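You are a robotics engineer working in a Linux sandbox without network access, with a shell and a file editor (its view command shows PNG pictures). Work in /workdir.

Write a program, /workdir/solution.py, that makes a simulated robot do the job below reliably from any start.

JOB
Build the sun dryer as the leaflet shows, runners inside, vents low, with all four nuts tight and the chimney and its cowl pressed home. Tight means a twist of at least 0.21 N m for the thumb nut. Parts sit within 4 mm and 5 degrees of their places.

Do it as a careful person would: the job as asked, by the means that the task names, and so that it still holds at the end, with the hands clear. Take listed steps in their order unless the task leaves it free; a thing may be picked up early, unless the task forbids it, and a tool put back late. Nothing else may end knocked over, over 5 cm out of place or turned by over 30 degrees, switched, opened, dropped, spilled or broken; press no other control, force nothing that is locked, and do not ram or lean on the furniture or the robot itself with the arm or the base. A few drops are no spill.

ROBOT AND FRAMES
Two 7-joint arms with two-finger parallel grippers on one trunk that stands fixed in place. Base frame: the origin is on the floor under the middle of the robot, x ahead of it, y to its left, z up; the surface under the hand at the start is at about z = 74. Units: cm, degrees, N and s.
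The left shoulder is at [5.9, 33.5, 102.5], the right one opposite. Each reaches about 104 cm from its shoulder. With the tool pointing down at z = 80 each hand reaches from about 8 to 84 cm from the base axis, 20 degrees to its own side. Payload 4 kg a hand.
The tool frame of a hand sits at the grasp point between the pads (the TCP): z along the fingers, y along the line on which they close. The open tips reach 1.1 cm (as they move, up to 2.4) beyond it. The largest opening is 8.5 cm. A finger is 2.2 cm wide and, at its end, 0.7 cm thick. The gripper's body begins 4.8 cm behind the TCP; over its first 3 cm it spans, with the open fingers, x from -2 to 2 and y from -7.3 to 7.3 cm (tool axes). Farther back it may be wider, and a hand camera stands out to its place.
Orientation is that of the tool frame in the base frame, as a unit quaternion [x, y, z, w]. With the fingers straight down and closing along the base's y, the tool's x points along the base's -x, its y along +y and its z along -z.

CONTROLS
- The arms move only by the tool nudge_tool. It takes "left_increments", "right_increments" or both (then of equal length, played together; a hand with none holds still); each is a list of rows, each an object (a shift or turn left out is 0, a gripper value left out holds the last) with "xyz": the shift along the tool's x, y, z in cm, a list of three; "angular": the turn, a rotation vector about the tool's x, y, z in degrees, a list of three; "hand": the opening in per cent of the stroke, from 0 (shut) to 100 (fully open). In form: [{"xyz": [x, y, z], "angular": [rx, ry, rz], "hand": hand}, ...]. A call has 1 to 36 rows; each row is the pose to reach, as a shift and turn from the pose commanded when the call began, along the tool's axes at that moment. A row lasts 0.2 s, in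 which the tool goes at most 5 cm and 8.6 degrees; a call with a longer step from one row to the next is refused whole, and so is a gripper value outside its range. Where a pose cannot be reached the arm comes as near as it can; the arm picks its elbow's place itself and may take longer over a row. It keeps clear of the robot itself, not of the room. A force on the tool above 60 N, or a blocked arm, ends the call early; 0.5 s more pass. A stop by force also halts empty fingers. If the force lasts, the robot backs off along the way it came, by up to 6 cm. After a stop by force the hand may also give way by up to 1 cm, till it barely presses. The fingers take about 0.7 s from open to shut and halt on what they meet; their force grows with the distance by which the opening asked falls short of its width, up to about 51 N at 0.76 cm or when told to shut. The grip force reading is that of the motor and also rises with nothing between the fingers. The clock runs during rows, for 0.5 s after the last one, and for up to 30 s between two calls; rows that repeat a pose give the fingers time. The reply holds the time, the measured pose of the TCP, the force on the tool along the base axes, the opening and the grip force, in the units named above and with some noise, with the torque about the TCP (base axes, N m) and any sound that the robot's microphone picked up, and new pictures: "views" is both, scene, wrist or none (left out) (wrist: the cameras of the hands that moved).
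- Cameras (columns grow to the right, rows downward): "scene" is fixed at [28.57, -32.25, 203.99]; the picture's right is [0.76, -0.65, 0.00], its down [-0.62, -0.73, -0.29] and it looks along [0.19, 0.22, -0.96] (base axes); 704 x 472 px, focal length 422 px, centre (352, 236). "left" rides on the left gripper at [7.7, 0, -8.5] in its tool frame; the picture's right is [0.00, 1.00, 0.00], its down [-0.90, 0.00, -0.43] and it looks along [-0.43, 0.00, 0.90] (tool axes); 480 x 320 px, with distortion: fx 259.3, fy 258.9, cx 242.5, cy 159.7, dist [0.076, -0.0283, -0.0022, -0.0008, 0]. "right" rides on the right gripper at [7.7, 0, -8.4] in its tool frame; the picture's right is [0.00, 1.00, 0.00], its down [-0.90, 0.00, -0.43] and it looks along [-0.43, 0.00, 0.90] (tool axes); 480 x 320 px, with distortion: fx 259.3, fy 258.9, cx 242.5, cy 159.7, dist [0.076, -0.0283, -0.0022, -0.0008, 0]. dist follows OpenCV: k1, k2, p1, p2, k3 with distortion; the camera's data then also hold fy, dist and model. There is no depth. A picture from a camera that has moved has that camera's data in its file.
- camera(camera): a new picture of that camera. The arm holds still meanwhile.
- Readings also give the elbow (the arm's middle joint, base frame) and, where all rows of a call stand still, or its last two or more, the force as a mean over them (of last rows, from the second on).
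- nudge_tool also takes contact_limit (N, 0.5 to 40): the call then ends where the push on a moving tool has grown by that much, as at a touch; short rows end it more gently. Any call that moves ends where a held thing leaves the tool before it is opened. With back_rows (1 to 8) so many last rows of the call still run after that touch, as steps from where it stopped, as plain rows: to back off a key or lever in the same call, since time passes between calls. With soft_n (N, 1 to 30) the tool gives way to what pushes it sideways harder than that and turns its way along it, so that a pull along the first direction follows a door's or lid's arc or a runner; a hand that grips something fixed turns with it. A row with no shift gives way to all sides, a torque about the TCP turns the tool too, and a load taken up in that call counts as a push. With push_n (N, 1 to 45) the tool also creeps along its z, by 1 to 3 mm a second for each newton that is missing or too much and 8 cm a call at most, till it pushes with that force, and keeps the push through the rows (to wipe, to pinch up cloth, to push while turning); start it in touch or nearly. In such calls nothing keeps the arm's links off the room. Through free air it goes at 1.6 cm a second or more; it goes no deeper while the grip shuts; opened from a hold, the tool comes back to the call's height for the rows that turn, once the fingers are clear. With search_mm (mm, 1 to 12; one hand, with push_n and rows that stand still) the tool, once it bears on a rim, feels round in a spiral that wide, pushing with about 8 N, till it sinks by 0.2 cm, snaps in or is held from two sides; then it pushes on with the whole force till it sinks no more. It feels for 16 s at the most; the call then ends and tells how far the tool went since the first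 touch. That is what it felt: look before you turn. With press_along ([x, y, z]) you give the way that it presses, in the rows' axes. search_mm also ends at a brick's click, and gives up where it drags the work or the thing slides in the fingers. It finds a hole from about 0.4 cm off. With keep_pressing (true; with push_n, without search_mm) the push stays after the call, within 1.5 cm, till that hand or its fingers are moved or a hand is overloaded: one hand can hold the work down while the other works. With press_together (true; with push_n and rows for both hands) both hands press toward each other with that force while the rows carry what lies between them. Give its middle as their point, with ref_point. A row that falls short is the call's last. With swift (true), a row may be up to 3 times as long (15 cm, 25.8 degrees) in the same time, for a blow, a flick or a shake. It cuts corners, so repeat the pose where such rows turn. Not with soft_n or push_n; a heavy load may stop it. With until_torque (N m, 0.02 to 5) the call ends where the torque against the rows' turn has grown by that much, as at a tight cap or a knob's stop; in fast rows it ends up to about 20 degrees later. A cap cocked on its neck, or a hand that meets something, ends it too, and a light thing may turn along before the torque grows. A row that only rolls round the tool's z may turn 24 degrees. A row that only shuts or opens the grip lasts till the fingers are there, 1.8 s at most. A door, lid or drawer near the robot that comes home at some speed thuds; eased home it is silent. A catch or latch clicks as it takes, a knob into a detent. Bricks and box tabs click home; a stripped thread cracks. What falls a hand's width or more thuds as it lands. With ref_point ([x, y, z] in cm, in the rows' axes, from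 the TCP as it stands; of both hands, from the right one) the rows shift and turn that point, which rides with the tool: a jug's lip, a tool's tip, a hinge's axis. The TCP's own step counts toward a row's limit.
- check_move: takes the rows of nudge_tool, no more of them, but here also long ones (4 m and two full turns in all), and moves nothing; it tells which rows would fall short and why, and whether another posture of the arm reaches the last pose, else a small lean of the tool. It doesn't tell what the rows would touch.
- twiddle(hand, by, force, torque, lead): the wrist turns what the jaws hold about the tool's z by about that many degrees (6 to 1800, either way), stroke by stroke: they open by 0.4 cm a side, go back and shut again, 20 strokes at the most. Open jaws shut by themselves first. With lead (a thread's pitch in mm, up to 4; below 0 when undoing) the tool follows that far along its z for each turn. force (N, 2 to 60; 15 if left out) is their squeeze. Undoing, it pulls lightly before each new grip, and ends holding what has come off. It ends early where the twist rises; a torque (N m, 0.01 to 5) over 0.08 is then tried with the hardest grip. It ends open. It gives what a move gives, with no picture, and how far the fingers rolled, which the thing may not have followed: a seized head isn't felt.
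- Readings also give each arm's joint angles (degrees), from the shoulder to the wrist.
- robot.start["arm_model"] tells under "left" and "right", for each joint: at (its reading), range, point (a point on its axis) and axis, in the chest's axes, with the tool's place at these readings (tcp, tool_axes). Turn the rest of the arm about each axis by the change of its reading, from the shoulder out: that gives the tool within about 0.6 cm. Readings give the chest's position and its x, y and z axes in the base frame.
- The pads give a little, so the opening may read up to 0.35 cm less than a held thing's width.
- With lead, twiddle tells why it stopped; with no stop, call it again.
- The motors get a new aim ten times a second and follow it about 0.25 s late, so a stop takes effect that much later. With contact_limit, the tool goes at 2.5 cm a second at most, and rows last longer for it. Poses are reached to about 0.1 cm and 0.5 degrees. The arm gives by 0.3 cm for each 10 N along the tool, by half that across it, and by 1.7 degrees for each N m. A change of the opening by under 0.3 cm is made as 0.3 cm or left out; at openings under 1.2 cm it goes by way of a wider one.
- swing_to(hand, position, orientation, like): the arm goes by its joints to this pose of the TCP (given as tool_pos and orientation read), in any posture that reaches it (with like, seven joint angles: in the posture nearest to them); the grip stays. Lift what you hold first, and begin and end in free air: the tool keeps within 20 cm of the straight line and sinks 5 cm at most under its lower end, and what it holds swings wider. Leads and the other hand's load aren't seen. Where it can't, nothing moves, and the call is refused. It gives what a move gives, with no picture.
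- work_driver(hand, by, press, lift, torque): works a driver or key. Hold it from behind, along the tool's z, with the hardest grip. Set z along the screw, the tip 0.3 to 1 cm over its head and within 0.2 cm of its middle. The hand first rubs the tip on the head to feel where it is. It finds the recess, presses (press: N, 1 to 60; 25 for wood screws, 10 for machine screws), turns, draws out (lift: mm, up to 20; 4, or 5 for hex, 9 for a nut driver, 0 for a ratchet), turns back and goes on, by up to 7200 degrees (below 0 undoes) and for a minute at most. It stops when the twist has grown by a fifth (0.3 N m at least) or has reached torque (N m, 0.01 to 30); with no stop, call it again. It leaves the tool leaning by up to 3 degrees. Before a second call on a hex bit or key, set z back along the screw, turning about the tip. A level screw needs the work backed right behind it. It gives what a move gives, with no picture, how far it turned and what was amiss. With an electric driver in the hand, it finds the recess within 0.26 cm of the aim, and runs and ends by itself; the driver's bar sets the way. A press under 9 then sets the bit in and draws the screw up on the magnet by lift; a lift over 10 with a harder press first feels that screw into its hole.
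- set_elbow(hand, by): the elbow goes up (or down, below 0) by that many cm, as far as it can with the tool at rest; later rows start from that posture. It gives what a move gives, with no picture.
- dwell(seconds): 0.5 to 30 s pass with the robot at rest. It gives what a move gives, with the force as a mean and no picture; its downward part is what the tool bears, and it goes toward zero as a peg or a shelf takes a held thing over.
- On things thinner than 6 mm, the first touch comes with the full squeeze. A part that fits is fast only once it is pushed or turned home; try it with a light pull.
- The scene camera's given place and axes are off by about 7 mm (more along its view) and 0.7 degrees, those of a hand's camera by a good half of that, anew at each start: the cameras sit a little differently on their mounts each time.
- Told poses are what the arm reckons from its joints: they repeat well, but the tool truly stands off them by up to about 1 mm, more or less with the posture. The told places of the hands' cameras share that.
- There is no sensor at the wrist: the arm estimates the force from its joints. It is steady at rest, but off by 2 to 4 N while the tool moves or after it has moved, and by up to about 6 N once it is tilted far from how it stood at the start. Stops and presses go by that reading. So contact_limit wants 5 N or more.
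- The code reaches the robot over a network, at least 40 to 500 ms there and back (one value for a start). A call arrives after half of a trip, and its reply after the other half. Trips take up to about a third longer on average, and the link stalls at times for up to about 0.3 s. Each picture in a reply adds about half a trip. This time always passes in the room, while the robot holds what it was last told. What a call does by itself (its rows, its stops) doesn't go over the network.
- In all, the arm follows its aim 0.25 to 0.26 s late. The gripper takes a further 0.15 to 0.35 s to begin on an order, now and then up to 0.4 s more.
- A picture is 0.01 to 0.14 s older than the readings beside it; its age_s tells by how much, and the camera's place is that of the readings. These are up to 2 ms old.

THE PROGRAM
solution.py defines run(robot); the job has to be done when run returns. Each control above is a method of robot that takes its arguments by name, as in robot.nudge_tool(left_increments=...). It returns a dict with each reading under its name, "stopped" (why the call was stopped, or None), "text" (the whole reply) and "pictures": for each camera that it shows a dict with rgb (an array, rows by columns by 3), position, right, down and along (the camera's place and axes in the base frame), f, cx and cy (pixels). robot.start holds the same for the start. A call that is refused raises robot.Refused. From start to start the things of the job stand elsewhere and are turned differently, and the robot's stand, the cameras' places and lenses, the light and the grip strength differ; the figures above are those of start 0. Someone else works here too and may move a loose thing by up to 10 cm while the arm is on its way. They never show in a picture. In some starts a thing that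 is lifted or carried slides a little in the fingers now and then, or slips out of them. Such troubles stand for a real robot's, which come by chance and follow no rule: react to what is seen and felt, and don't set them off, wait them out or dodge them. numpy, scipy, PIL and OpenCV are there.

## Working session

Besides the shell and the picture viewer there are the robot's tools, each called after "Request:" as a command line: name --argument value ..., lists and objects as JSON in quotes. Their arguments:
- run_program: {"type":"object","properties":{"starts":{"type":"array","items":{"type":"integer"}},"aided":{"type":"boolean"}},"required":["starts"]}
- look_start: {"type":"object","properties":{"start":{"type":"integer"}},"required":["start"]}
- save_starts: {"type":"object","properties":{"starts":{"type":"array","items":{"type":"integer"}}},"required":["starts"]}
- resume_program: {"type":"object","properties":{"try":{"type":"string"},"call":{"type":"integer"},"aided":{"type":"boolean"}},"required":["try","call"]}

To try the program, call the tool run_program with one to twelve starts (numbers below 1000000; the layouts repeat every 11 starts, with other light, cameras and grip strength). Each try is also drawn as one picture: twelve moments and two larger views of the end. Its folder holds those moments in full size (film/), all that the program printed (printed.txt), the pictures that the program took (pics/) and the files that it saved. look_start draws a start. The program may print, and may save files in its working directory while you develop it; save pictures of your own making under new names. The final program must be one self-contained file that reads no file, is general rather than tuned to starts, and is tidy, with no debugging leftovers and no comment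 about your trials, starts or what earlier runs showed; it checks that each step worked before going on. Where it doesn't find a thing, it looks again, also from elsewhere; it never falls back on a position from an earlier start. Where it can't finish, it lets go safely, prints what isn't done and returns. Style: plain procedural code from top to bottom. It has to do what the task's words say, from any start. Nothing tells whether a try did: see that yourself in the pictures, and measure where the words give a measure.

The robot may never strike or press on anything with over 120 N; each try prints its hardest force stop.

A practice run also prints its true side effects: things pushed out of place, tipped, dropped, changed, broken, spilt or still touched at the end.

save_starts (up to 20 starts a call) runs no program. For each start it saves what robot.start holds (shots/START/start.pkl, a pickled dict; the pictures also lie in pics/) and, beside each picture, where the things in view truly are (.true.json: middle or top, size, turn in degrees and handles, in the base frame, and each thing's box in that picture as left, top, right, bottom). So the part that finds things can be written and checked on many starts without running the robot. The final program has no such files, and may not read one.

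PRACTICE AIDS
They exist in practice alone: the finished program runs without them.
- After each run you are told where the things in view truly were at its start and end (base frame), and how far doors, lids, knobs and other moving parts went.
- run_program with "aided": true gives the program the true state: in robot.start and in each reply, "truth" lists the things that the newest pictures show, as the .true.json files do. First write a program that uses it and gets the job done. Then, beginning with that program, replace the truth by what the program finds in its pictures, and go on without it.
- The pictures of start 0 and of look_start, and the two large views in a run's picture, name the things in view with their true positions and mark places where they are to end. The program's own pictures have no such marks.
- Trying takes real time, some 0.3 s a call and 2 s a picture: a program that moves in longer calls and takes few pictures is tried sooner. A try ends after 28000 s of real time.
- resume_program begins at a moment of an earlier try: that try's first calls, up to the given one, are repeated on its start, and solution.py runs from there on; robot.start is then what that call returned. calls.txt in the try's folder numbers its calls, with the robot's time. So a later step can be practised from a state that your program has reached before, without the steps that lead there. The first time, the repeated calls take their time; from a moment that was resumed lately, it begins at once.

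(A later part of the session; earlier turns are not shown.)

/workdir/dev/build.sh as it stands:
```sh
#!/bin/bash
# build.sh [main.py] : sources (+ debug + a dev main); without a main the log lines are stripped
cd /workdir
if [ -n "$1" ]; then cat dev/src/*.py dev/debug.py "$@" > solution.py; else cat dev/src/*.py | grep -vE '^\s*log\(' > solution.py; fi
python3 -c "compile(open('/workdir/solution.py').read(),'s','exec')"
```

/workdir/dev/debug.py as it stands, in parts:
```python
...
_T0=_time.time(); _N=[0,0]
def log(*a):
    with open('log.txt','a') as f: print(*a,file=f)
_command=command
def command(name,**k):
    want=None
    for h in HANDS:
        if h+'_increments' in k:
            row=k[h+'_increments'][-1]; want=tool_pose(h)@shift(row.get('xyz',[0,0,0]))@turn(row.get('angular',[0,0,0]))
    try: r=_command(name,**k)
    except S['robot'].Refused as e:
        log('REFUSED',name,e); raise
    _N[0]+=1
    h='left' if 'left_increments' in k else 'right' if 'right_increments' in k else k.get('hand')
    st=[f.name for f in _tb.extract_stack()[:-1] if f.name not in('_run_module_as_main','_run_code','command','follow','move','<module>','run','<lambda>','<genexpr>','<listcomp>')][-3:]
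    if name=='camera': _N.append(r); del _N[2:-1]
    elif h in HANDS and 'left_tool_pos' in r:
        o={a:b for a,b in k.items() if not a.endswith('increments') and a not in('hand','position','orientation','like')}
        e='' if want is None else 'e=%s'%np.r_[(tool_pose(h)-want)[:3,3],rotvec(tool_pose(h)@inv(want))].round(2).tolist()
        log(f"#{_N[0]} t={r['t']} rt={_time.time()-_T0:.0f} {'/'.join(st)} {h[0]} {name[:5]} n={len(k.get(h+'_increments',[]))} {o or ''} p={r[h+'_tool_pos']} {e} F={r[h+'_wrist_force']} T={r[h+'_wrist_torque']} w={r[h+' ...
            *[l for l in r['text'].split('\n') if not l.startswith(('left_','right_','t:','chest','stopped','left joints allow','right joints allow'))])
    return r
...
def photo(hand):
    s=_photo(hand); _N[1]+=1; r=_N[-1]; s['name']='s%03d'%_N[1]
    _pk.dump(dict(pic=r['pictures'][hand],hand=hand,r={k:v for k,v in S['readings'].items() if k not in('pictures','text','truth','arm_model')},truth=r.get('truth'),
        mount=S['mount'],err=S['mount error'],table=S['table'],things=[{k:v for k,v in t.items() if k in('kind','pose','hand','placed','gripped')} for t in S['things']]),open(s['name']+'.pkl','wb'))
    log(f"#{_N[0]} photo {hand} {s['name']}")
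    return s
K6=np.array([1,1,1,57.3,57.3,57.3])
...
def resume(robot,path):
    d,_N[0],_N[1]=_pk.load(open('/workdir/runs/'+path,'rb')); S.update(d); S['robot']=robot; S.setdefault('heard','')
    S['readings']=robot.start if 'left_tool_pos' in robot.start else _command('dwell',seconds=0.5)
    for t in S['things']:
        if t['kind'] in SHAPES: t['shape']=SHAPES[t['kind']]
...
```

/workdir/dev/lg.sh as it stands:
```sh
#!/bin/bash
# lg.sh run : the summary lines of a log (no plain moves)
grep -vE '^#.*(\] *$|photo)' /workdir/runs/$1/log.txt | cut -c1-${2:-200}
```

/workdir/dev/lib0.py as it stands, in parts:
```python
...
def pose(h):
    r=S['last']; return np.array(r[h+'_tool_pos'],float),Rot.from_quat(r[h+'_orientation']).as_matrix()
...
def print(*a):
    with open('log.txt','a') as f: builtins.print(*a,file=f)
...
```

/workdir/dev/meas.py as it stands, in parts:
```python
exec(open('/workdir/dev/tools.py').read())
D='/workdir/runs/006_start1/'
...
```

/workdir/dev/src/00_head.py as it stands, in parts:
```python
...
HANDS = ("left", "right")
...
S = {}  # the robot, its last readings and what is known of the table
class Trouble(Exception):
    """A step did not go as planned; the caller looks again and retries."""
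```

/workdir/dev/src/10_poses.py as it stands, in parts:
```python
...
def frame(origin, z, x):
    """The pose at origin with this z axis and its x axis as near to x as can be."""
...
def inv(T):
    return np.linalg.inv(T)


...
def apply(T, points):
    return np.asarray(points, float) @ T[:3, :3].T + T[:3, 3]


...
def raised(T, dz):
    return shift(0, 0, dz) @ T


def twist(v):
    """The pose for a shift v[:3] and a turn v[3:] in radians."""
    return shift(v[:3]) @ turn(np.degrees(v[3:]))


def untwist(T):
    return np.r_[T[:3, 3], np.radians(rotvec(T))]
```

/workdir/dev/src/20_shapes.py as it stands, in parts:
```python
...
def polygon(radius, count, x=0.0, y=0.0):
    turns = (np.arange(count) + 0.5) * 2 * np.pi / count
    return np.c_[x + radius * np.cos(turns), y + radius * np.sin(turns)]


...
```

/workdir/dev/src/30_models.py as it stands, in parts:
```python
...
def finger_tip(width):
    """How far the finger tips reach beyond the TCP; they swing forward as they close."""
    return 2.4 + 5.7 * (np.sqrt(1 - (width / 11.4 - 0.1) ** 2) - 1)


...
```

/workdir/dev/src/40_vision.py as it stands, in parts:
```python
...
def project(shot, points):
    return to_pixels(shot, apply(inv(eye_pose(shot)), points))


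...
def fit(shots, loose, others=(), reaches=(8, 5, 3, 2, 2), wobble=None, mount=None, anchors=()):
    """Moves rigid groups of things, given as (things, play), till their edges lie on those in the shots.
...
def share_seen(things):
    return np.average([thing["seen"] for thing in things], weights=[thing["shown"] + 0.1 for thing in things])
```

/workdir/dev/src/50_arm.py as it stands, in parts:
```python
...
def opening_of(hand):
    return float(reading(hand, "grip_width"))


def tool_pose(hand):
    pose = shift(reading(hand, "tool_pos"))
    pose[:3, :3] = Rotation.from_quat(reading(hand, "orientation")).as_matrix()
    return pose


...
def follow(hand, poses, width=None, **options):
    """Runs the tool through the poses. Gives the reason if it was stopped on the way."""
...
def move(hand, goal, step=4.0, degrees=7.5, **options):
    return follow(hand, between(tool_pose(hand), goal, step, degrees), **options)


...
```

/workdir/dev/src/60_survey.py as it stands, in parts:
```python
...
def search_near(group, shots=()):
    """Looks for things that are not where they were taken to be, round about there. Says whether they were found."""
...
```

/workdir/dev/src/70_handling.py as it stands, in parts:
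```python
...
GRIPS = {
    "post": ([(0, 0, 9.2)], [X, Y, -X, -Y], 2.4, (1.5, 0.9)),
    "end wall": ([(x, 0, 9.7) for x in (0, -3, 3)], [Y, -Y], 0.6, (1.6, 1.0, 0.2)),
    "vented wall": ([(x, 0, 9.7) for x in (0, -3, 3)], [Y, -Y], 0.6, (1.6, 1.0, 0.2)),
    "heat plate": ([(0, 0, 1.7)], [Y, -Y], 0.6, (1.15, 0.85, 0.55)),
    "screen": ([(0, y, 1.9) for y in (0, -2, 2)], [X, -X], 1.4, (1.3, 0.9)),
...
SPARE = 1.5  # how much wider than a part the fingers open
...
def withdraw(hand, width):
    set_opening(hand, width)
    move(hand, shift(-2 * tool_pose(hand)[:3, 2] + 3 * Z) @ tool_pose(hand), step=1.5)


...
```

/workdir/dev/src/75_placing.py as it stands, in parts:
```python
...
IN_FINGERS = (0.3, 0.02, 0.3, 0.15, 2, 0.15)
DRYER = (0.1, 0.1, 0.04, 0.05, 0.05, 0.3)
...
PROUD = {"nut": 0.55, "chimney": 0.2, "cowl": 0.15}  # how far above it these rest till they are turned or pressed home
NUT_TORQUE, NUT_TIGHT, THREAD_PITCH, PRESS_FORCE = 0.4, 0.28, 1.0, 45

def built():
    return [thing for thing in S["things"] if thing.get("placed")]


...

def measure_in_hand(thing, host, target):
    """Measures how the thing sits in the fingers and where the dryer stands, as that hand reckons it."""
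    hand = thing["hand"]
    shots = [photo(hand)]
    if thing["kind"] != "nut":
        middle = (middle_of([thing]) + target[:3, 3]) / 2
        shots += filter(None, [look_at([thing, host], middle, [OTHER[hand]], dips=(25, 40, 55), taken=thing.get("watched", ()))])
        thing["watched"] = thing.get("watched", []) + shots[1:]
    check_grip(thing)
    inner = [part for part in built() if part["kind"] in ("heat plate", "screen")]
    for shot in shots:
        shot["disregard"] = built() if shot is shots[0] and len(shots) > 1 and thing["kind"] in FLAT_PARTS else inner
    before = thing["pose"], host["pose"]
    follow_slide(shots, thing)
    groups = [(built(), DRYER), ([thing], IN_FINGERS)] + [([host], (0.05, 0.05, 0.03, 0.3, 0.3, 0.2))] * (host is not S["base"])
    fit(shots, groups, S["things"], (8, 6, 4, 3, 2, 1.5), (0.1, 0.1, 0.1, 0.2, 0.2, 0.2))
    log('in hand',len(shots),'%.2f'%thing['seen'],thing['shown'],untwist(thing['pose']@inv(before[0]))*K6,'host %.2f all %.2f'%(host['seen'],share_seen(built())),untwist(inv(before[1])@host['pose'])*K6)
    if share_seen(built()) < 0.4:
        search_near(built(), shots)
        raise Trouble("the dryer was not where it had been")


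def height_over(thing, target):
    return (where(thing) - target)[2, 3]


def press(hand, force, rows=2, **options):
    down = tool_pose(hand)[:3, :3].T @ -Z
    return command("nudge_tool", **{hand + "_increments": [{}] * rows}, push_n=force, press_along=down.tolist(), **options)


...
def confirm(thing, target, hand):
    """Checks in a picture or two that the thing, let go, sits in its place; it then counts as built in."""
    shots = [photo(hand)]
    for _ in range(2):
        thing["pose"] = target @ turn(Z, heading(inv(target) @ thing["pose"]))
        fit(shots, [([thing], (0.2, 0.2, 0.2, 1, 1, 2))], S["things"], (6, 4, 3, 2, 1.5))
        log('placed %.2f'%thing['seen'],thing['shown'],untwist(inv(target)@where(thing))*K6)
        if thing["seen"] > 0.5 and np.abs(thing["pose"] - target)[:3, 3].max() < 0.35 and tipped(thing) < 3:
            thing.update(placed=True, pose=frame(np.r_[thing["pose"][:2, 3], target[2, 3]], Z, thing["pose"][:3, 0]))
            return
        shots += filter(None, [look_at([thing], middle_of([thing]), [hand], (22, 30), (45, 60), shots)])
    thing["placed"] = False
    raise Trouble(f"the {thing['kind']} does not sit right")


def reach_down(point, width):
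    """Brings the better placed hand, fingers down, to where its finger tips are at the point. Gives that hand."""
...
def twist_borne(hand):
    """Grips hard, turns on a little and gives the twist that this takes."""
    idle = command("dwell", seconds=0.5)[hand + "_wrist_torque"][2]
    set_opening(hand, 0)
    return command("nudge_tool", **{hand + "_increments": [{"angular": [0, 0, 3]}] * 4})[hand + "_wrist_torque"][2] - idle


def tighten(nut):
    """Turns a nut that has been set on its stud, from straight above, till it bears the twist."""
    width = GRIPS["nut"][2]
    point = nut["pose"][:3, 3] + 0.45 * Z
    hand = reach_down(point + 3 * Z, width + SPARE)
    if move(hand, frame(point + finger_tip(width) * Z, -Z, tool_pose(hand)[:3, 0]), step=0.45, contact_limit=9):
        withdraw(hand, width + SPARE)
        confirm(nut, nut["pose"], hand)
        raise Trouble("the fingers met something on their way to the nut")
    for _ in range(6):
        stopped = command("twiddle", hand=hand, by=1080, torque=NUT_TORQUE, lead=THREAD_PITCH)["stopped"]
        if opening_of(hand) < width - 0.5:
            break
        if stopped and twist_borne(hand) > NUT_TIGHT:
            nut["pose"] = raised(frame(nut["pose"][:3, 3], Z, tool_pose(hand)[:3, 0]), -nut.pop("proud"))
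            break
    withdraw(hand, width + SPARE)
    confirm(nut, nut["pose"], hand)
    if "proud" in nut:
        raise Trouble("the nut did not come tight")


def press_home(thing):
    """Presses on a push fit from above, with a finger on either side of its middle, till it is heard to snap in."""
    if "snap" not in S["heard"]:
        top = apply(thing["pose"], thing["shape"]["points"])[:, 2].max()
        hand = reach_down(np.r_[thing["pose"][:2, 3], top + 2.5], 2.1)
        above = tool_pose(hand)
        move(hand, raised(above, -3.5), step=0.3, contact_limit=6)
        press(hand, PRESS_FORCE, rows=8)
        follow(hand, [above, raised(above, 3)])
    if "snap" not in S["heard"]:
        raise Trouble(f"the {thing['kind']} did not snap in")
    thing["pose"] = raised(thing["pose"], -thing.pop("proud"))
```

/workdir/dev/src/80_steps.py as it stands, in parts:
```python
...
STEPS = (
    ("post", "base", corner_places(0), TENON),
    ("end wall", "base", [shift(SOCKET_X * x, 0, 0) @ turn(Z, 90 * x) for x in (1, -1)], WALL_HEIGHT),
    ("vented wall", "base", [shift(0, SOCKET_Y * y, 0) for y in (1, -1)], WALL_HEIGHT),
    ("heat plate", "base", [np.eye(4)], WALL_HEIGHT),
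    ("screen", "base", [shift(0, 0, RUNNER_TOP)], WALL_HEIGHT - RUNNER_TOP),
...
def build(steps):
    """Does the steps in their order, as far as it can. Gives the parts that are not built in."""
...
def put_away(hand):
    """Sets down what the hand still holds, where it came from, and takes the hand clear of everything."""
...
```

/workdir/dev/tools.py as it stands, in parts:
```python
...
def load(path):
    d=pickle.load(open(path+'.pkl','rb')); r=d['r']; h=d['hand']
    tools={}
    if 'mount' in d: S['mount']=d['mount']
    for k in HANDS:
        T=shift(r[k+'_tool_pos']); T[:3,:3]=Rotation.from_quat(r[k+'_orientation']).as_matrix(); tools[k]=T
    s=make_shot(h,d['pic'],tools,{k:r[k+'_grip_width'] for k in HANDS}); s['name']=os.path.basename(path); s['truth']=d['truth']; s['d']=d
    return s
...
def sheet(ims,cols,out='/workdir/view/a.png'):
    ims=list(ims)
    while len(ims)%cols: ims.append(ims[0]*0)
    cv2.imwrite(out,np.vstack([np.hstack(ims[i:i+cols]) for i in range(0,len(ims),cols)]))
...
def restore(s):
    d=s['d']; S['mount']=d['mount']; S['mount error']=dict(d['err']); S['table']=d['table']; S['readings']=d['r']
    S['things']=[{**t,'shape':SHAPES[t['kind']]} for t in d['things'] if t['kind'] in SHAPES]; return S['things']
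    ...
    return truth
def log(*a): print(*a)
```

```bash
cd /workdir; python3 - <<'EOF'
p='dev/src/75_placing.py'; s=open(p).read()
a=s.index('def tighten(')
s=s[:a]+'''def tighten(nut):
    """Turns a nut that has been set on its stud, from straight above, till it bears the twist."""
    width = GRIPS["nut"][2]
    hand = reach_down(nut["pose"][:3, 3] + 4 * Z, width + SPARE)
    measure_dryer([photo(hand)], [([nut], (0.1, 0.1, 0.1, 0.1, 0.1, 20))])
    log('nut seen %.2f'%nut['seen'],nut['pose'][:3,3])
    goal = frame(nut["pose"][:3, 3] + (0.45 + finger_tip(width)) * Z, -Z, tool_pose(hand)[:3, 0])
    if move(hand, goal, step=0.45, contact_limit=9):
        withdraw(hand, width + SPARE)
        raise Trouble("the fingers met something on their way to the nut")
    for _ in range(6):
        reply = command("twiddle", hand=hand, by=1080, torque=NUT_TORQUE, lead=THREAD_PITCH)
        log([k for k in reply if not k.startswith(('left','right'))])
        if opening_of(hand) < width - 0.5:
            nut["placed"] = False
            break
        if reply["stopped"] and twist_borne(hand) > NUT_TIGHT:
            nut["pose"] = raised(frame(nut["pose"][:3, 3], Z, tool_pose(hand)[:3, 0]), -nut.pop("proud"))
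            break
    withdraw(hand, width + SPARE)
    if "proud" in nut:
        raise Trouble("the nut did not come tight")


def press_home(thing):
    """Presses on a push fit from above, with a finger on either side of its middle, till it is heard to snap in."""
    if "snap" not in S["heard"]:
        top = apply(thing["pose"], thing["shape"]["points"])[:, 2].max()
        hand = reach_down(np.r_[thing["pose"][:2, 3], top + 2.5], 2.1)
        above = tool_pose(hand)
        if not move(hand, raised(above, -4.5), step=0.3, contact_limit=6):
            thing["placed"] = False
        elif "snap" not in S["heard"]:
            press(hand, PRESS_FORCE, rows=8)
        follow(hand, [above, raised(above, 3)])
    if "snap" not in S["heard"]:
        raise Trouble(f"the {thing['kind']} did not snap in")
    thing["pose"] = raised(thing["pose"], -thing.pop("proud"))


'''
s=s.replace('''    thing["placed"] = False
    raise Trouble(f"the {thing['kind']} does not sit right")''','''    raise Trouble(f"the {thing['kind']} does not sit right")''')
old=s[s.index('    groups = [(built(), DRYER), ([thing], IN_FINGERS)]'):s.index('def height_over')]
new='''    measure_dryer(shots, [([thing], IN_FINGERS)] + [([host], (0.05, 0.05, 0.03, 0.3, 0.3, 0.2))] * (host is not S["base"]))
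    log('in hand',len(shots),'%.2f'%thing['seen'],thing['shown'],untwist(thing['pose']@inv(before[0]))*K6,'host %.2f all %.2f'%(host['seen'],share_seen(built())),untwist(inv(before[1])@host['pose'])*K6)


'''
s=s.replace(old,new)
s=s.replace('''    before = thing["pose"], host["pose"]
''','''    log('' if (before:=(thing["pose"], host["pose"])) else '',end='')
''')
s=s.replace('''def measure_in_hand(''','''def measure_dryer(shots, groups):
    """Measures where the dryer stands, as the first shot's hand reckons it, together with other groups of things."""
    fit(shots, [(built(), DRYER)] + groups, S["things"], (8, 6, 4, 3, 2, 1.5), (0.1, 0.1, 0.1, 0.2, 0.2, 0.2))
    if share_seen(built()) < 0.4:
        log('dryer seen',share_seen(built()))
        search_near(built(), shots)
        raise Trouble("the dryer was not where it had been")


def measure_in_hand(''')
s=s.replace('''"""Measures how the thing sits in the fingers and where the dryer stands, as that hand reckons it."""''','''"""Measures how the thing sits in the fingers and where the dryer stands, with the other hand looking on."""''')
open(p,'w').write(s)
p='dev/debug.py'; s=open(p).read()
s=s.replace('''def log(*a):
    with open('log.txt','a') as f: print(*a,file=f)''','''def log(*a,**k):
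    with open('log.txt','a') as f: print(*a,file=f,**k)''')
s=s.replace("""        log(f"#{_N[0]} t=""","""        log(f"#{_N[0]} t=""")
open(p,'w').write(s)
EOF
sed -i 's/^def log(\*a): print(\*a)/def log(*a,**k): print(*a,**k)/' dev/tools.py
cat > dev/m1.py <<'EOF'
def run(robot):
    resume(robot,'011_start1/state_7.pk')
    log(build(STEPS[7:]))
    for hand in HANDS: put_away(hand)
EOF
dev/build.sh dev/m1.py
```

```text
(no output)
```

Request:
resume_program --try "011_start1" --call 249 --aided true

```text
start 1: the program ran to its end; ended at 1732 s after 182 calls; force stops 0; side effects: none; picture: runs/018_start1/film.png
truly, at the start (base frame, cm): dryer base middle [51.4, -8.6, 75.2], turned -89.0 degrees; corner post middle [51.9, -29.0, 82.4], turned -90.0 degrees; corner post middle [57.1, -29.1, 82.4], turned -90.0 degrees; corner post middle [62.3, -29.1, 82.4], turned -90.0 degrees; corner post middle [67.5, -29.1, 82.4], turned -90.0 degrees; end wall middle [68.1, -8.4, 80.3], turned 90.0 degrees; vented wall middle [75.5, -8.4, 80.3], turned -90.0 degrees; end wall middle [71.5, -8.4, 80.3], turned 90.0 degrees; vented wall middle [78.9, -8.4, 80.3], turned -90.0 degrees; heat plate middle [65.3, 30.4, 75.4], turned -177.0 degrees; drying screen middle [38.5, -50.2, 75.4], turned -86.0 degrees; drying screen middle [63.9, -53.7, 75.4], turned 110.0 degrees; glazed lid middle [38.6, 35.1, 75.9], turned -86.0 degrees; thermometer middle [32.0, -10.5, 75.7], turned -163.0 degrees; thumb nut middle [24.9, 13.3, 74.8], turned -122.0 degrees; thumb nut middle [45.6, 14.2, 74.8], turned 140.0 degrees
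truly, at the end (base frame, cm): dryer base middle [51.4, -8.6, 75.2], turned -89.0 degrees; corner post middle [41.9, 4.4, 82.2], turned -90.0 degrees; corner post middle [42.5, -22.0, 82.2], turned 0.0 degrees; corner post middle [60.3, 4.8, 82.2], turned 180.0 degrees; corner post middle [60.8, -21.6, 82.2], turned 89.0 degrees; vented wall middle [60.6, -8.5, 81.9], turned -89.0 degrees; end wall middle [51.6, -21.4, 81.9], turned 1.0 degrees; vented wall middle [42.2, -8.8, 81.9], turned -89.0 degrees; heat plate middle [51.2, -8.5, 77.8], turned 91.0 degrees; drying screen middle [51.3, -8.8, 82.2], turned -89.0 degrees; drying screen middle [51.4, -8.7, 85.0], turned 91.0 degrees; glazed lid middle [51.4, -8.7, 89.3], turned -89.0 degrees; thermometer middle [51.3, -1.0, 88.3], turned -118.0 degrees; thumb nut middle [60.3, 4.8, 89.4], turned 176.0 degrees; thumb nut middle [42.5, -22.0, 89.4], turned 91.0 degrees; thumb nut middle [41.9, 4.4, 89.4], turned -53.0 degrees
the thermometer was not where it had been
```

```bash
cd /workdir; cat runs/018_start1/printed.txt | tail -20; dev/lg.sh 018_start1 1000 | sed -E 's/ (e|T|q)=\[[^]]*\]//g' | cut -c1-250
```

```text
the thermometer was not where it had been
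PLAN nut right 0.1 slant 0 0
pre-grasp nut 0.9130434782608695 42.0 [-0.14 -0.02 -0.    0.01 -0.01 -5.1 ]
in hand 1 0.85 22.0 [-0.06  0.    0.15 -0.01  0.42  0.  ] host 0.82 all 0.82 [-0.05 -0.03  0.03  0.    0.04  0.16]
lowered None [-0.    0.04 -0.    0.14  0.22  0.09]
placed 0.91 42.0 [-0.01  0.04  0.05  0.01  0.07 -0.14]
nut seen 0.90 [60.33  4.77 89.17]
#268 t=651.1 rt=205 build/advance/tighten r twidd n=0 {'by': 1080, 'torque': 0.4, 'lead': 1.0} p=[60.28, 4.74, 91.72]  F=[0.0, -0.5, -1.2] w=4.24  fingers rolled: 970.0 strokes: 6
['stopped', 'text', 't', 'chest position', 'chest axes', 'fingers rolled', 'strokes', 'truth', 'pictures']
#269 t=710.4 rt=308 build/advance/tighten r twidd n=0 {'by': 1080, 'torque': 0.4, 'lead': 1.0} p=[60.06, 4.73, 91.52]  F=[-1.6, 0.7, 0.3] w=4.24  fingers rolled: 720.0 strokes: 5
['stopped', 'text', 't', 'chest position', 'chest axes', 'fingers rolled', 'strokes', 'truth', 'pictures']
#270 t=765.5 rt=408 build/advance/tighten r twidd n=0 {'by': 1080, 'torque': 0.4, 'lead': 1.0} p=[60.31, 4.77, 91.62]  F=[-0.1, 0.5, 0.3] w=4.28 the twist at the wrist rose to the torque asked for fingers rolled: 475.0 strokes: 5
['stopped', 'text', 't', 'chest position', 'chest axes', 'fingers rolled', 'strokes', 'truth', 'pictures']
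PLAN nut left 0.3 slant 0 0
pre-grasp nut 0.8478260869565217 42.0 [ 0.01 -0.01 -0.    0.01 -0.   -0.45]
in hand 1 0.84 21.0 [ 0.07 -0.02  0.06  0.03 -0.09 -0.01] host 0.79 all 0.89 [ 0.08  0.02 -0.05 -0.02 -0.01 -0.16]
#287 t=824.8 rt=488 advance/install/lower l nudge n=2 {'contact_limit': 9} p=[42.06, 4.19, 92.33] F=[0.2, 1.7, 2.2] w=2.68 stopped in row 2 (left hand): the force on the tool changed by as much as was asked; the commanded pose now lies on the row's l
lowered stopped in row 2 (left hand): the force on the tool changed by as much as was asked; the commanded pose now lies on the row's line, as far along as the tool got [ 0.11 -0.04  0.46  0.13  0.2   0.03]
searched [ 0.23  0.06  0.03 -0.46  1.45 -0.07]
placed 0.91 42.0 [ 0.18  0.12  0.05  0.08  0.31 -0.23]
nut seen 0.89 [42.18  4.21 89.08]
#295 t=911.5 rt=644 build/advance/tighten l twidd n=0 {'by': 1080, 'torque': 0.4, 'lead': 1.0} p=[41.98, 4.46, 91.63]  F=[0.7, -0.6, 2.5] w=4.31  fingers rolled: 850.0 strokes: 6
['stopped', 'text', 't', 'chest position', 'chest axes', 'fingers rolled', 'strokes', 'truth', 'pictures']
#296 t=971.5 rt=749 build/advance/tighten l twidd n=0 {'by': 1080, 'torque': 0.4, 'lead': 1.0} p=[41.95, 4.41, 91.49]  F=[1.4, -0.5, 1.5] w=4.2  fingers rolled: 720.0 strokes: 5
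['stopped', 'text', 't', 'chest position', 'chest axes', 'fingers rolled', 'strokes', 'truth', 'pictures']
#297 t=1039.6 rt=874 build/advance/tighten l twidd n=0 {'by': 1080, 'torque': 0.4, 'lead': 1.0} p=[41.95, 4.42, 91.34]  F=[-0.9, -1.3, 0.1] w=4.2 the twist at the wrist rose to the torque asked for fingers rolled: 618.0 strokes: 6
['stopped', 'text', 't', 'chest position', 'chest axes', 'fingers rolled', 'strokes', 'truth', 'pictures']
PLAN nut right 1.5 slant 1 0
pre-grasp nut 0.7 36.0 [ 0.04 -0.06 -0.   -0.    0.   -0.21]
in hand 1 0.85 22.0 [-0.12 -0.    0.13  0.   -0.96  0.  ] host 0.14 all 0.67 [ 0.03 -0.14  0.04  0.01 -0.01  0.13]
#315 t=1091.1 rt=937 advance/install/lower r nudge n=2 {'contact_limit': 9} p=[42.65, -22.24, 92.41] F=[-2.3, -0.2, 0.2] w=2.68 stopped in row 2 (right hand): the force on the tool changed by as much as was asked; the commanded pose now lies on the r
lowered stopped in row 2 (right hand): the force on the tool changed by as much as was asked; the commanded pose now lies on the row's line, as far along as the tool got [0.03 0.05 0.46 0.13 0.07 0.17]
searched [-0.34  0.13 -0.05 -0.31  0.26 -0.05]
placed 0.89 42.0 [-0.24  0.12  0.1  -0.13 -0.05 -0.05]
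nut seen 0.91 [ 42.46 -21.93  89.1 ]
#323 t=1173.3 rt=1104 build/advance/tighten r twidd n=0 {'by': 1080, 'torque': 0.4, 'lead': 1.0} p=[42.47, -22.06, 91.72]  F=[0.1, 1.1, 1.3] w=4.24  fingers rolled: 900.0 strokes: 6
['stopped', 'text', 't', 'chest position', 'chest axes', 'fingers rolled', 'strokes', 'truth', 'pictures']
#324 t=1234.8 rt=1221 build/advance/tighten r twidd n=0 {'by': 1080, 'torque': 0.4, 'lead': 1.0} p=[42.41, -21.92, 91.45]  F=[-1.1, -1.4, -1.7] w=4.28  fingers rolled: 720.0 strokes: 5
['stopped', 'text', 't', 'chest position', 'chest axes', 'fingers rolled', 'strokes', 'truth', 'pictures']
#325 t=1300.5 rt=1353 build/advance/tighten r twidd n=0 {'by': 1080, 'torque': 0.4, 'lead': 1.0} p=[42.44, -21.95, 91.46]  F=[-0.1, 0.3, -1.0] w=4.2 the twist at the wrist rose to the torque asked for fingers rolled: 552.0 strokes: 6
['stopped', 'text', 't', 'chest position', 'chest axes', 'fingers rolled', 'strokes', 'truth', 'pictures']
PLAN nut left 4.6 slant 30 30
pre-grasp nut 0.8947368421052632 34.0 [ 0.03 -0.09 -0.   -0.    0.01 -1.77]
in hand 1 0.81 23.0 [-0.07 -0.02  0.04  0.04  0.16 -0.01] host 0.00 all 0.77 [ 0.05  0.04  0.01 -0.    0.   -0.14]
lowered None [ 0.05 -0.    0.38 -0.22 -0.21 -0.08]
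searched [-0.23 -0.09  0.02  0.07 -1.46  0.21]
placed 0.89 34.0 [-0.23 -0.06  0.02  0.05 -0.17  0.21]
nut seen 0.91 [ 60.72 -21.65  89.08]
#352 t=1421.1 rt=1554 build/advance/tighten r twidd n=0 {'by': 1080, 'torque': 0.4, 'lead': 1.0} p=[60.83, -21.54, 91.68]  F=[0.2, -0.1, 0.9] w=4.2  fingers rolled: 870.0 strokes: 6
['stopped', 'text', 't', 'chest position', 'chest axes', 'fingers rolled', 'strokes', 'truth', 'pictures']
#353 t=1481.0 rt=1670 build/advance/tighten r twidd n=0 {'by': 1080, 'torque': 0.4, 'lead': 1.0} p=[60.71, -21.59, 91.45]  F=[0.4, -0.1, 0.3] w=4.2  fingers rolled: 720.0 strokes: 5
['stopped', 'text', 't', 'chest position', 'chest axes', 'fingers rolled', 'strokes', 'truth', 'pictures']
#354 t=1556.2 rt=1830 build/advance/tighten r twidd n=0 {'by': 1080, 'torque': 0.4, 'lead': 1.0} p=[60.8, -21.56, 91.43]  F=[-1.8, -0.8, -0.9] w=4.2 the twist at the wrist rose to the torque asked for fingers rolled: 578.0 strokes: 7
['stopped', 'text', 't', 'chest position', 'chest axes', 'fingers rolled', 'strokes', 'truth', 'pictures']
STEP DONE nut
CHECKPOINT 8 call 359
PLAN chimney left 7.5 slant 2 90
pre-grasp chimney 0.9391304347826087 111.0 [-0.    0.13 -0.02 -0.06  0.02 -0.  ]
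in hand 2 0.84 125.0 [-0.06 -0.02  0.05  0.03  0.07 -0.02] host 0.88 all 0.75 [-0.08  0.04  0.02  0.04  0.01  0.2 ]
#373 t=1599.7 rt=1879 advance/install/lower l nudge n=7 {'contact_limit': 7} p=[50.35, -16.54, 95.18] F=[1.3, -1.7, 3.0] w=3.15 stopped in row 7 (left hand): the force on the tool changed by as much as was asked; the commanded pose now lies on the ro
lowered stopped in row 7 (left hand): the force on the tool changed by as much as was asked; the commanded pose now lies on the row's line, as far along as the tool got [-0.02 -0.03  0.84 -0.08 -0.1  -0.09]
searched [ 0.07 -0.09  0.02  0.56 -1.08  0.24]
placed 0.94 60.0 [ 0.06 -0.16 -0.03  0.03 -0.02  0.23]
#380 t=1620.4 rt=1908 build/advance/press_home r nudge n=15 {'contact_limit': 6} p=[51.74, -16.72, 98.64] F=[0.1, -0.1, 0.5] w=2.13 stopped in row 11 (right hand): the force on the tool changed by as much as was asked; the commanded pose now lies on 
#381 t=1622.8 rt=1916 advance/press_home/press r nudge n=8 {'push_n': 45, 'press_along': [-0.0010357503841574181, -0.0038630690003709106, 0.9999920019275353]} p=[51.73, -16.71, 98.5] F=[-9.6, -4.5, 45.0] w=2.07  heard: snap
#382 t=1624.0 rt=1920 build/advance/press_home r nudge n=2  p=[51.67, -16.71, 101.35] F=[0.3, -0.3, -1.2] w=2.17 stopped in row 2 (right hand): the held thing left the tool; the commanded pose is now the measured one
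STEP DONE chimney
CHECKPOINT 9 call 382
PLAN thermometer left 0.6 slant 1 0
pre-grasp thermometer 0.6363636363636364 40.0 [ 0.14 -0.17 -0.   -0.03  0.   -1.06]
second look 0.5 80.0 [ 0.08 -0.08 -0.   -0.03  0.01 -0.77]
TROUBLE the thermometer was not where it had been
PLAN thermometer left 0.6 slant 0 0
pre-grasp thermometer 0.9090909090909091 40.0 [ 0.06 -0.03  0.    0.   -0.   -0.01]
in hand 2 0.90 83.0 [ 0.04  0.01  0.12 -0.02 -1.55  0.  ] host 0.87 all 0.79 [ 0.06 -0.03 -0.07 -0.01 -0.11 -0.04]
lowered None [ 0.   -0.07  0.08 -0.31 -0.   -0.39]
placed 0.86 40.0 [-0.02 -0.01  0.08  0.25  0.01 -0.39]
STEP DONE thermometer
CHECKPOINT 10 call 406
PLAN cowl right 0.0 slant 0 0
pre-grasp cowl 0.9090909090909091 40.0 [ 0.02 -0.01  0.   -0.01  0.01  0.26]
in hand 2 0.90 55.0 [ 0.13 -0.    0.23 -0.   -0.56 -0.  ] host 0.82 all 0.82 [-0.03  0.08  0.02 -0.18 -0.1  -0.04]
lowered None [-0.04  0.05 -0.03  0.03  0.18 -0.2 ]
placed 0.89 40.0 [ 0.05 -0.02  0.   -0.07  0.12 -0.2 ]
#427 t=1721.8 rt=2010 build/advance/press_home r nudge n=15 {'contact_limit': 6} p=[51.6, -16.6, 101.24] F=[-0.4, -0.7, 1.9] w=2.07 stopped in row 12 (right hand): the force on the tool changed by as much as was asked; the commanded pose now lies on 
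#428 t=1725.1 rt=2020 advance/press_home/press r nudge n=8 {'push_n': 45, 'press_along': [-0.0014109305146698804, 0.0024501427917638435, 0.9999960030297035]} p=[51.77, -16.62, 100.94] F=[-9.2, -2.7, 44.1] w=2.36  heard: snap
#429 t=1726.6 rt=2023 build/advance/press_home r nudge n=2  p=[51.57, -16.72, 104.37] F=[-0.7, 0.1, -0.5] w=1.23 stopped in row 2 (right hand): the held thing left the tool; the commanded pose is now the measured one
STEP DONE cowl
CHECKPOINT 11 call 429
[]
```

```bash
cd /workdir
grep -E "^#(27[7-9]|28[0-9]|29[0-4]) |in hand|lowered|searched|placed|nut seen" runs/018_start1/log.txt | sed -n 5,28p | sed -E 's/ (T)=\[[^]]*\]//g' | cut -c1-230; python3 - <<'EOF'
import pickle,glob
for f in sorted(glob.glob('/workdir/runs/018_start1/s*.pkl'))[:17]:
    d=pickle.load(open(f,'rb')); print(f[-8:],d['hand'],[(t['centre'],t['tilt']) for t in d['truth'] if 'nut' in t['name'] and t['centre'][2]>85])
EOF
```

```text
#277 t=805.7 rt=466 pick_up/look_before_grasp/travel l nudge n=23  p=[69.01, 7.84, 83.69] e=[-0.12, 0.06, -0.06, -0.25, 0.08, -0.01] F=[2.3, -0.4, 2.1] w=4.24 q=[18, 63, -13, 41, 11, 77, 75] 
#278 photo left s071
#279 t=808.3 rt=468 fetch/pick_up/grip l nudge n=3  p=[69.14, 7.69, 80.26] e=[0.0, -0.08, 0.11, 0.22, 0.04, -0.14] F=[0.0, -0.9, 1.0] w=4.24 q=[18, 65, -12, 42, 12, 73, 75] 
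#280 t=810.7 rt=469 fetch/pick_up/grip l nudge n=8 {'contact_limit': 9} p=[69.17, 7.77, 76.72] e=[0.03, 0.0, -0.03, 0.22, 0.04, -0.14] F=[1.2, 0.7, 2.9] w=4.24 q=[18, 68, -12, 44, 12, 70, 75] 
#281 t=812.6 rt=471 pick_up/grip/set_opening l nudge n=1  p=[69.14, 7.77, 76.72] e=[-0.03, 0.0, -0.0, -0.41, -0.04, 0.16] F=[0.8, 0.4, 0.3] w=2.68 q=[18, 68, -12, 44, 12, 69, 75] 
#282 t=814.2 rt=473 fetch/pick_up/lift l nudge n=4  p=[69.14, 7.78, 80.34] e=[0.0, 0.01, 0.02, -0.07, 0.09, -0.0] F=[0.3, 0.0, 0.3] w=2.68 q=[18, 65, -13, 43, 12, 73, 75] 
#283 t=819.2 rt=478 advance/install/travel l nudge n=17  p=[41.87, 4.23, 95.28] e=[-0.04, -0.06, -0.13, 0.16, -0.1, 0.38] F=[0.9, -1.3, 0.0] w=2.68 q=[23, 28, -24, 91, 13, 64, 83] 
#284 photo left s072
in hand 1 0.84 21.0 [ 0.07 -0.02  0.06  0.03 -0.09 -0.01] host 0.79 all 0.89 [ 0.08  0.02 -0.05 -0.02 -0.01 -0.16]
#285 t=821.5 rt=481 advance/install/lower l nudge n=5 {'contact_limit': 9} p=[41.99, 4.34, 92.85] e=[-0.02, 0.04, -0.07, 0.26, -0.31, 0.03] F=[-0.6, 1.3, 3.8] w=2.68 q=[23, 29, -24, 93, 14, 60, 83] 
#286 t=823.4 rt=485 advance/install/lower l nudge n=5 {'contact_limit': 7} p=[42.07, 4.19, 92.36] e=[0.06, -0.11, 0.39, -0.38, 0.04, -0.58] F=[-0.9, 2.1, 8.5] w=2.68 q=[22, 30, -24, 94, 14, 59, 84] 
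#287 t=824.8 rt=488 advance/install/lower l nudge n=2 {'contact_limit': 9} p=[42.06, 4.19, 92.33] e=[0.05, -0.11, 0.56, 0.23, 0.05, 0.03] F=[0.2, 1.7, 2.2] w=2.68 q=[23, 30, -24, 93, 14, 60, 83] stopped in row 2 (left hand): the f
lowered stopped in row 2 (left hand): the force on the tool changed by as much as was asked; the commanded pose now lies on the row's line, as far along as the tool got [ 0.11 -0.04  0.46  0.13  0.2   0.03]
#288 t=837.4 rt=522 install/lower/press l nudge n=2 {'push_n': 14, 'press_along': [0.006031535571760975, -0.003951695719429604, 0.9999740020018459], 'search_mm': 3} p=[42.28, 4.15, 91.9] e=[0.22, -0.04, -0.43, 0.44, 1.31, -0.1] F=
searched [ 0.23  0.06  0.03 -0.46  1.45 -0.07]
#289 t=839.5 rt=525 let_go/withdraw/set_opening l nudge n=1  p=[42.28, 4.14, 91.9] e=[0.0, -0.01, 0.0, -0.0, -0.0, -0.0] F=[1.3, 0.4, 0.8] w=4.2 q=[22, 31, -24, 92, 14, 61, 83] 
#290 t=841.3 rt=526 install/let_go/withdraw l nudge n=4  p=[42.39, 4.18, 96.97] e=[0.07, 0.07, 0.07, 0.0, -0.0, 0.11] F=[1.1, -0.8, -0.1] w=4.2 q=[22, 28, -25, 87, 12, 69, 85] 
#291 photo left s073
placed 0.91 42.0 [ 0.18  0.12  0.05  0.08  0.31 -0.23]
#292 t=843.7 rt=528 tighten/reach_down/travel l nudge n=6  p=[42.19, 4.17, 95.23] e=[0.01, -0.03, -0.05, 0.24, 0.27, -0.1] F=[0.8, -0.7, 2.7] w=4.16 q=[24, 28, -22, 90, 11, 64, 72] 
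#293 photo left s074
nut seen 0.89 [42.18  4.21 89.08]
#294 t=846.6 rt=531 build/advance/tighten l nudge n=8 {'contact_limit': 9} p=[42.16, 4.19, 91.86] e=[-0.02, -0.02, -0.01, -0.17, 0.3, -0.06] F=[0.5, 0.4, 2.9] w=4.16 q=[24, 30, -22, 94, 12, 59, 71] 
in hand 1 0.85 22.0 [-0.12 -0.    0.13  0.   -0.96  0.  ] host 0.14 all 0.67 [ 0.03 -0.14  0.04  0.01 -0.01  0.13]
s067.pkl right []
s068.pkl right [([60.4, 4.6, 93.3], 0)]
s069.pkl right [([60.3, 4.7, 90.0], 0)]
s070.pkl right [([60.3, 4.7, 90.0], 0)]
s071.pkl left [([60.3, 4.8, 89.4], 0)]
s072.pkl left [([60.3, 4.8, 89.4], 0), ([41.8, 4.2, 93.4], 1)]
s073.pkl left [([60.3, 4.8, 89.4], 0), ([42.1, 4.2, 90.1], 1)]
s074.pkl left [([60.3, 4.8, 89.4], 0), ([42.1, 4.2, 90.1], 1)]
s075.pkl right [([60.3, 4.8, 89.4], 0), ([41.9, 4.4, 89.4], 0)]
s076.pkl right [([60.3, 4.8, 89.4], 0), ([42.4, -22.1, 93.4], 1), ([41.9, 4.4, 89.4], 0)]
s077.pkl right [([60.3, 4.8, 89.4], 0), ([42.4, -21.9, 90.0], 0), ([41.9, 4.4, 89.4], 0)]
s078.pkl right [([60.3, 4.8, 89.4], 0), ([42.4, -21.9, 90.0], 0), ([41.9, 4.4, 89.4], 0)]
s079.pkl left [([60.3, 4.8, 89.4], 0), ([42.5, -22.0, 89.4], 0)]
s080.pkl left [([60.3, 4.8, 89.4], 0), ([42.5, -22.0, 89.4], 0), ([60.9, -21.5, 93.6], 0)]
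s081.pkl left [([60.3, 4.8, 89.5], 0), ([42.4, -22.0, 89.4], 0), ([60.7, -21.6, 90.1], 1)]
s082.pkl right [([60.3, 4.8, 89.5], 0), ([42.4, -22.0, 89.4], 0), ([60.7, -21.6, 90.1], 1)]
s083.pkl left [([60.3, 4.8, 89.4], 0), ([42.5, -22.0, 89.4], 0), ([60.8, -21.6, 89.4], 0)]
```

```bash
cd /workdir; cat > dev/t.py <<'EOF'
exec(open('/workdir/dev/tools.py').read())
ims=[]
for n in (68,69,72,73,74,76,77,80):
    s=load('/workdir/runs/018_start1/s%03d'%n); th=restore(s)
    print(n,[(t['name'][:6],t['centre'],t['yaw'],t['tilt']) for t in s['truth'] if t['name'] in('corner post','glazed lid')])
    P=[t for t in th if t['kind']=='post']; tool=s['tools'][s['hand']]
    p=min(P,key=lambda t:np.linalg.norm(t['pose'][:2,3]-tool[:2,3])); print('   model post',p['pose'][:3,3],'lid',[t['pose'][:3,3] for t in th if t['kind']=='lid'])
    c=project(s,apply(p['pose'],np.array([0,0,14.])))
    im=cv2.resize(s['rgb'][:,:,::-1].astype(np.uint8),None,fx=4,fy=4,interpolation=cv2.INTER_CUBIC)
    for z in (12.2,13.3):
        for q in (project(s,apply(p['pose'],np.c_[polygon(0.265,10),np.full(10,z)]))+.5)*4: cv2.circle(im,tuple(q.astype(int)),1,(0,255,0),-1)
    im=cv2.getRectSubPix(im,(400,440),tuple(map(float,c*4)))[::-1,::-1].copy(); cv2.putText(im,str(n),(5,20),0,0.7,(0,255,255),2); ims.append(im)
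sheet(ims,4)
EOF
python3 dev/t.py; grep "^#288" runs/018_start1/log.txt | cut -c200-
```

```text
68 [('corner', [41.9, 4.4, 82.2], -89.0, 0), ('corner', [42.4, -22.0, 82.2], 1.0, 0), ('corner', [60.3, 4.8, 82.2], -179.0, 0), ('glazed', [51.3, -8.7, 89.3], -89.0, 0)]
   model post [60.36   4.711 76.31 ] lid [array([51.342, -8.678, 87.329])]
69 [('corner', [41.9, 4.4, 82.2], -89.0, 0), ('corner', [42.4, -22.0, 82.2], 1.0, 0), ('corner', [60.3, 4.7, 82.2], -179.0, 0), ('glazed', [51.3, -8.7, 89.3], -89.0, 0)]
   model post [60.29   4.783 76.352] lid [array([51.307, -8.637, 87.361])]
72 [('corner', [41.9, 4.4, 82.2], -89.0, 0), ('corner', [42.5, -22.1, 82.2], 1.0, 0), ('corner', [60.3, 4.8, 82.2], 179.0, 0), ('glazed', [51.3, -8.6, 89.3], -89.0, 0)]
   model post [41.842  4.404 76.412] lid [array([51.357, -8.687, 87.385])]
73 [('corner', [42.0, 4.3, 82.2], -89.0, 1), ('corner', [42.5, -22.1, 82.2], 1.0, 0), ('corner', [60.3, 4.8, 82.2], 180.0, 0), ('glazed', [51.4, -8.7, 89.3], -89.0, 0)]
   model post [41.902  4.353 76.366] lid [array([51.386, -8.763, 87.336])]
74 [('corner', [42.0, 4.3, 82.2], -89.0, 1), ('corner', [42.5, -22.1, 82.2], 1.0, 0), ('corner', [60.3, 4.8, 82.2], 180.0, 0), ('glazed', [51.4, -8.7, 89.3], -89.0, 0)]
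   model post [41.902  4.353 76.366] lid [array([51.386, -8.763, 87.336])]
76 [('corner', [41.9, 4.4, 82.2], -90.0, 0), ('corner', [42.4, -22.0, 82.2], 1.0, 0), ('corner', [60.3, 4.8, 82.2], 180.0, 0), ('glazed', [51.4, -8.7, 89.3], -89.0, 0)]
   model post [ 42.649 -22.102  76.345] lid [array([51.498, -8.709, 87.312])]
77 [('corner', [41.9, 4.4, 82.2], -90.0, 0), ('corner', [42.4, -22.0, 82.2], 1.0, 0), ('corner', [60.3, 4.8, 82.2], 180.0, 0), ('glazed', [51.4, -8.7, 89.3], -89.0, 0)]
   model post [ 42.542 -22.151  76.386] lid [array([51.36 , -8.737, 87.352])]
80 [('corner', [41.9, 4.4, 82.2], -90.0, 0), ('corner', [42.5, -22.0, 82.2], -1.0, 0), ('glazed', [51.4, -8.7, 89.3], -89.0, 0)]
   model post [ 60.936 -21.655  76.374] lid [array([51.402, -8.724, 87.35 ])]
04, -0.43, 0.44, 1.31, -0.1] F=[-0.5, 2.0, 1.6] T=[-0.23, -0.06, 0.07] w=2.68 q=[22, 31, -24, 92, 14, 61, 83] stopped in row 2 (left hand): it sank and bears again, or is held from two sides; the commanded pose is now the measured one the left tool went since the first touch: [0.2, 0.02, -0.41]
```

View /workdir/view/a.png

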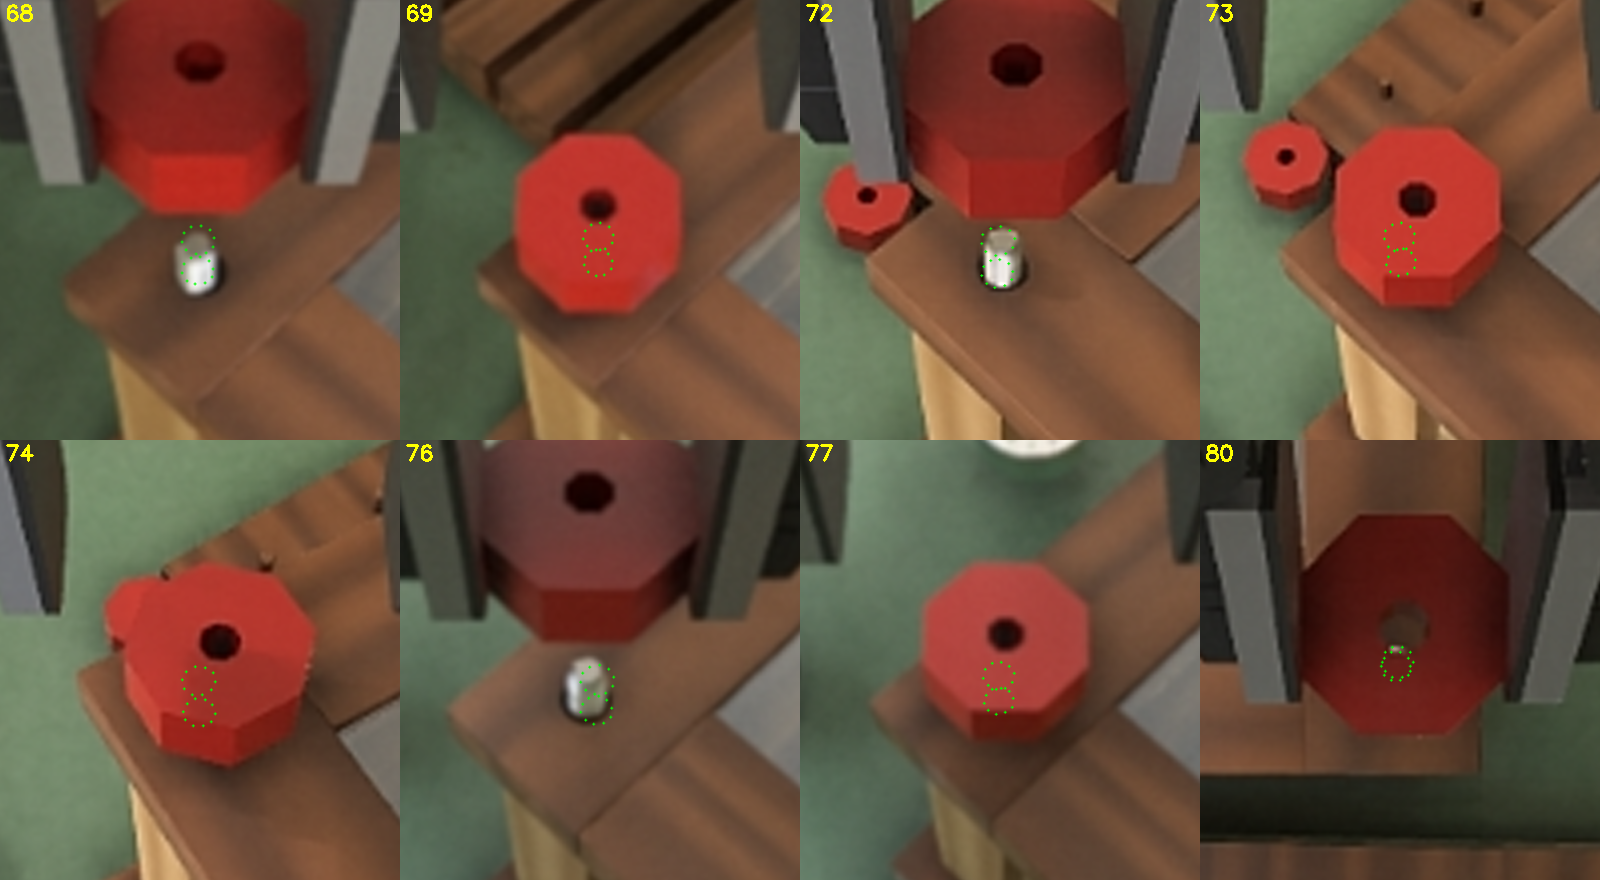

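```bash
cd /workdir; python3 - <<'EOF'
p='dev/src/75_placing.py'; s=open(p).read()
old=s[s.index('    for _ in range(6):\n        reply = command("twiddle"'):s.index('    withdraw(hand, width + SPARE)\n    if "proud" in nut')]
new='''    for _ in range(6):
        stopped = spin_nut(hand, nut, 1080)
        if opening_of(hand) < width - 0.5:
            nut.update(placed=False, turned=0)
            break
        if stopped and twist_borne(hand) > NUT_TIGHT:
            if nut["turned"] > 0.6 * 360 * nut["proud"] / THREAD_PITCH:
                nut["pose"] = raised(frame(nut["pose"][:3, 3], Z, tool_pose(hand)[:3, 0]), -nut.pop("proud"))
                break
            spin_nut(hand, nut, -360)  # it bound too early, so it sits askew on the thread
'''
s=s.replace(old,new)
s=s.replace('''def tighten(nut):''','''def spin_nut(hand, nut, degrees):
    """Turns the nut by up to so many degrees and keeps count of them. Gives the reason if it stopped early."""
    sign = int(np.sign(degrees))
    reply = command("twiddle", hand=hand, by=degrees, lead=10 * sign * THREAD_PITCH, torque=NUT_TORQUE if sign > 0 else 2 * NUT_TORQUE)
    nut["turned"] = nut.get("turned", 0) + sign * abs(reply["fingers rolled"])
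    return reply["stopped"]


def tighten(nut):''')
s=s.replace('0.4, 0.28, 1.0, 45','0.4, 0.28, 0.1, 45')
open(p,'w').write(s)
EOF
cat > dev/m0.py <<'EOF'
def spin_nut(hand,nut,degrees):
    nut['turned']=2000; return 'skipped'
def twist_borne(hand): return 1
EOF
dev/build.sh dev/m0.py; cat > dev/lg.sh <<'EOF'
#!/bin/bash
# lg.sh run : the summary lines of a log (no plain moves)
grep -vE '^#.*(\] *$|photo)' /workdir/runs/$1/log.txt | sed -E 's/ (e|T|q)=\[[^]]*\]//g; s/; the commanded pose.*//; s/the force on the tool changed by as much as was asked/contact/; s/stopped in row/row/; s/ rt=[0-9]+//; s/\{[^}]*\}//; s/  +/ /g' | cut -c1-${2:-170}
EOF
cat > dev/sum.sh <<'EOF'
#!/bin/bash
# sum.sh run... : troubles, relays, searches and the end of each run
for r in "$@"; do echo "== $r $(grep -E '^#[0-9]+ t=' /workdir/runs/$r/log.txt | tail -1 | cut -d' ' -f1-3)"; dev/lg.sh $r | grep -E 'TROUBLE|RELAY|searched|second look|STEP DONE|SURVEY|REFUSED|left the tool|dryer seen|thud|crack' | sed -E 's/STEP DONE (.*)/<\1>/; s/searched.*/s/' | tr '\n' ';' | cut -c1-1500; echo; tail -4 /workdir/runs/$r/printed.txt | grep -E 'built|Error|File' | cut -c1-250; done
EOF
chmod +x dev/*.sh
```

```text
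(no output)
```

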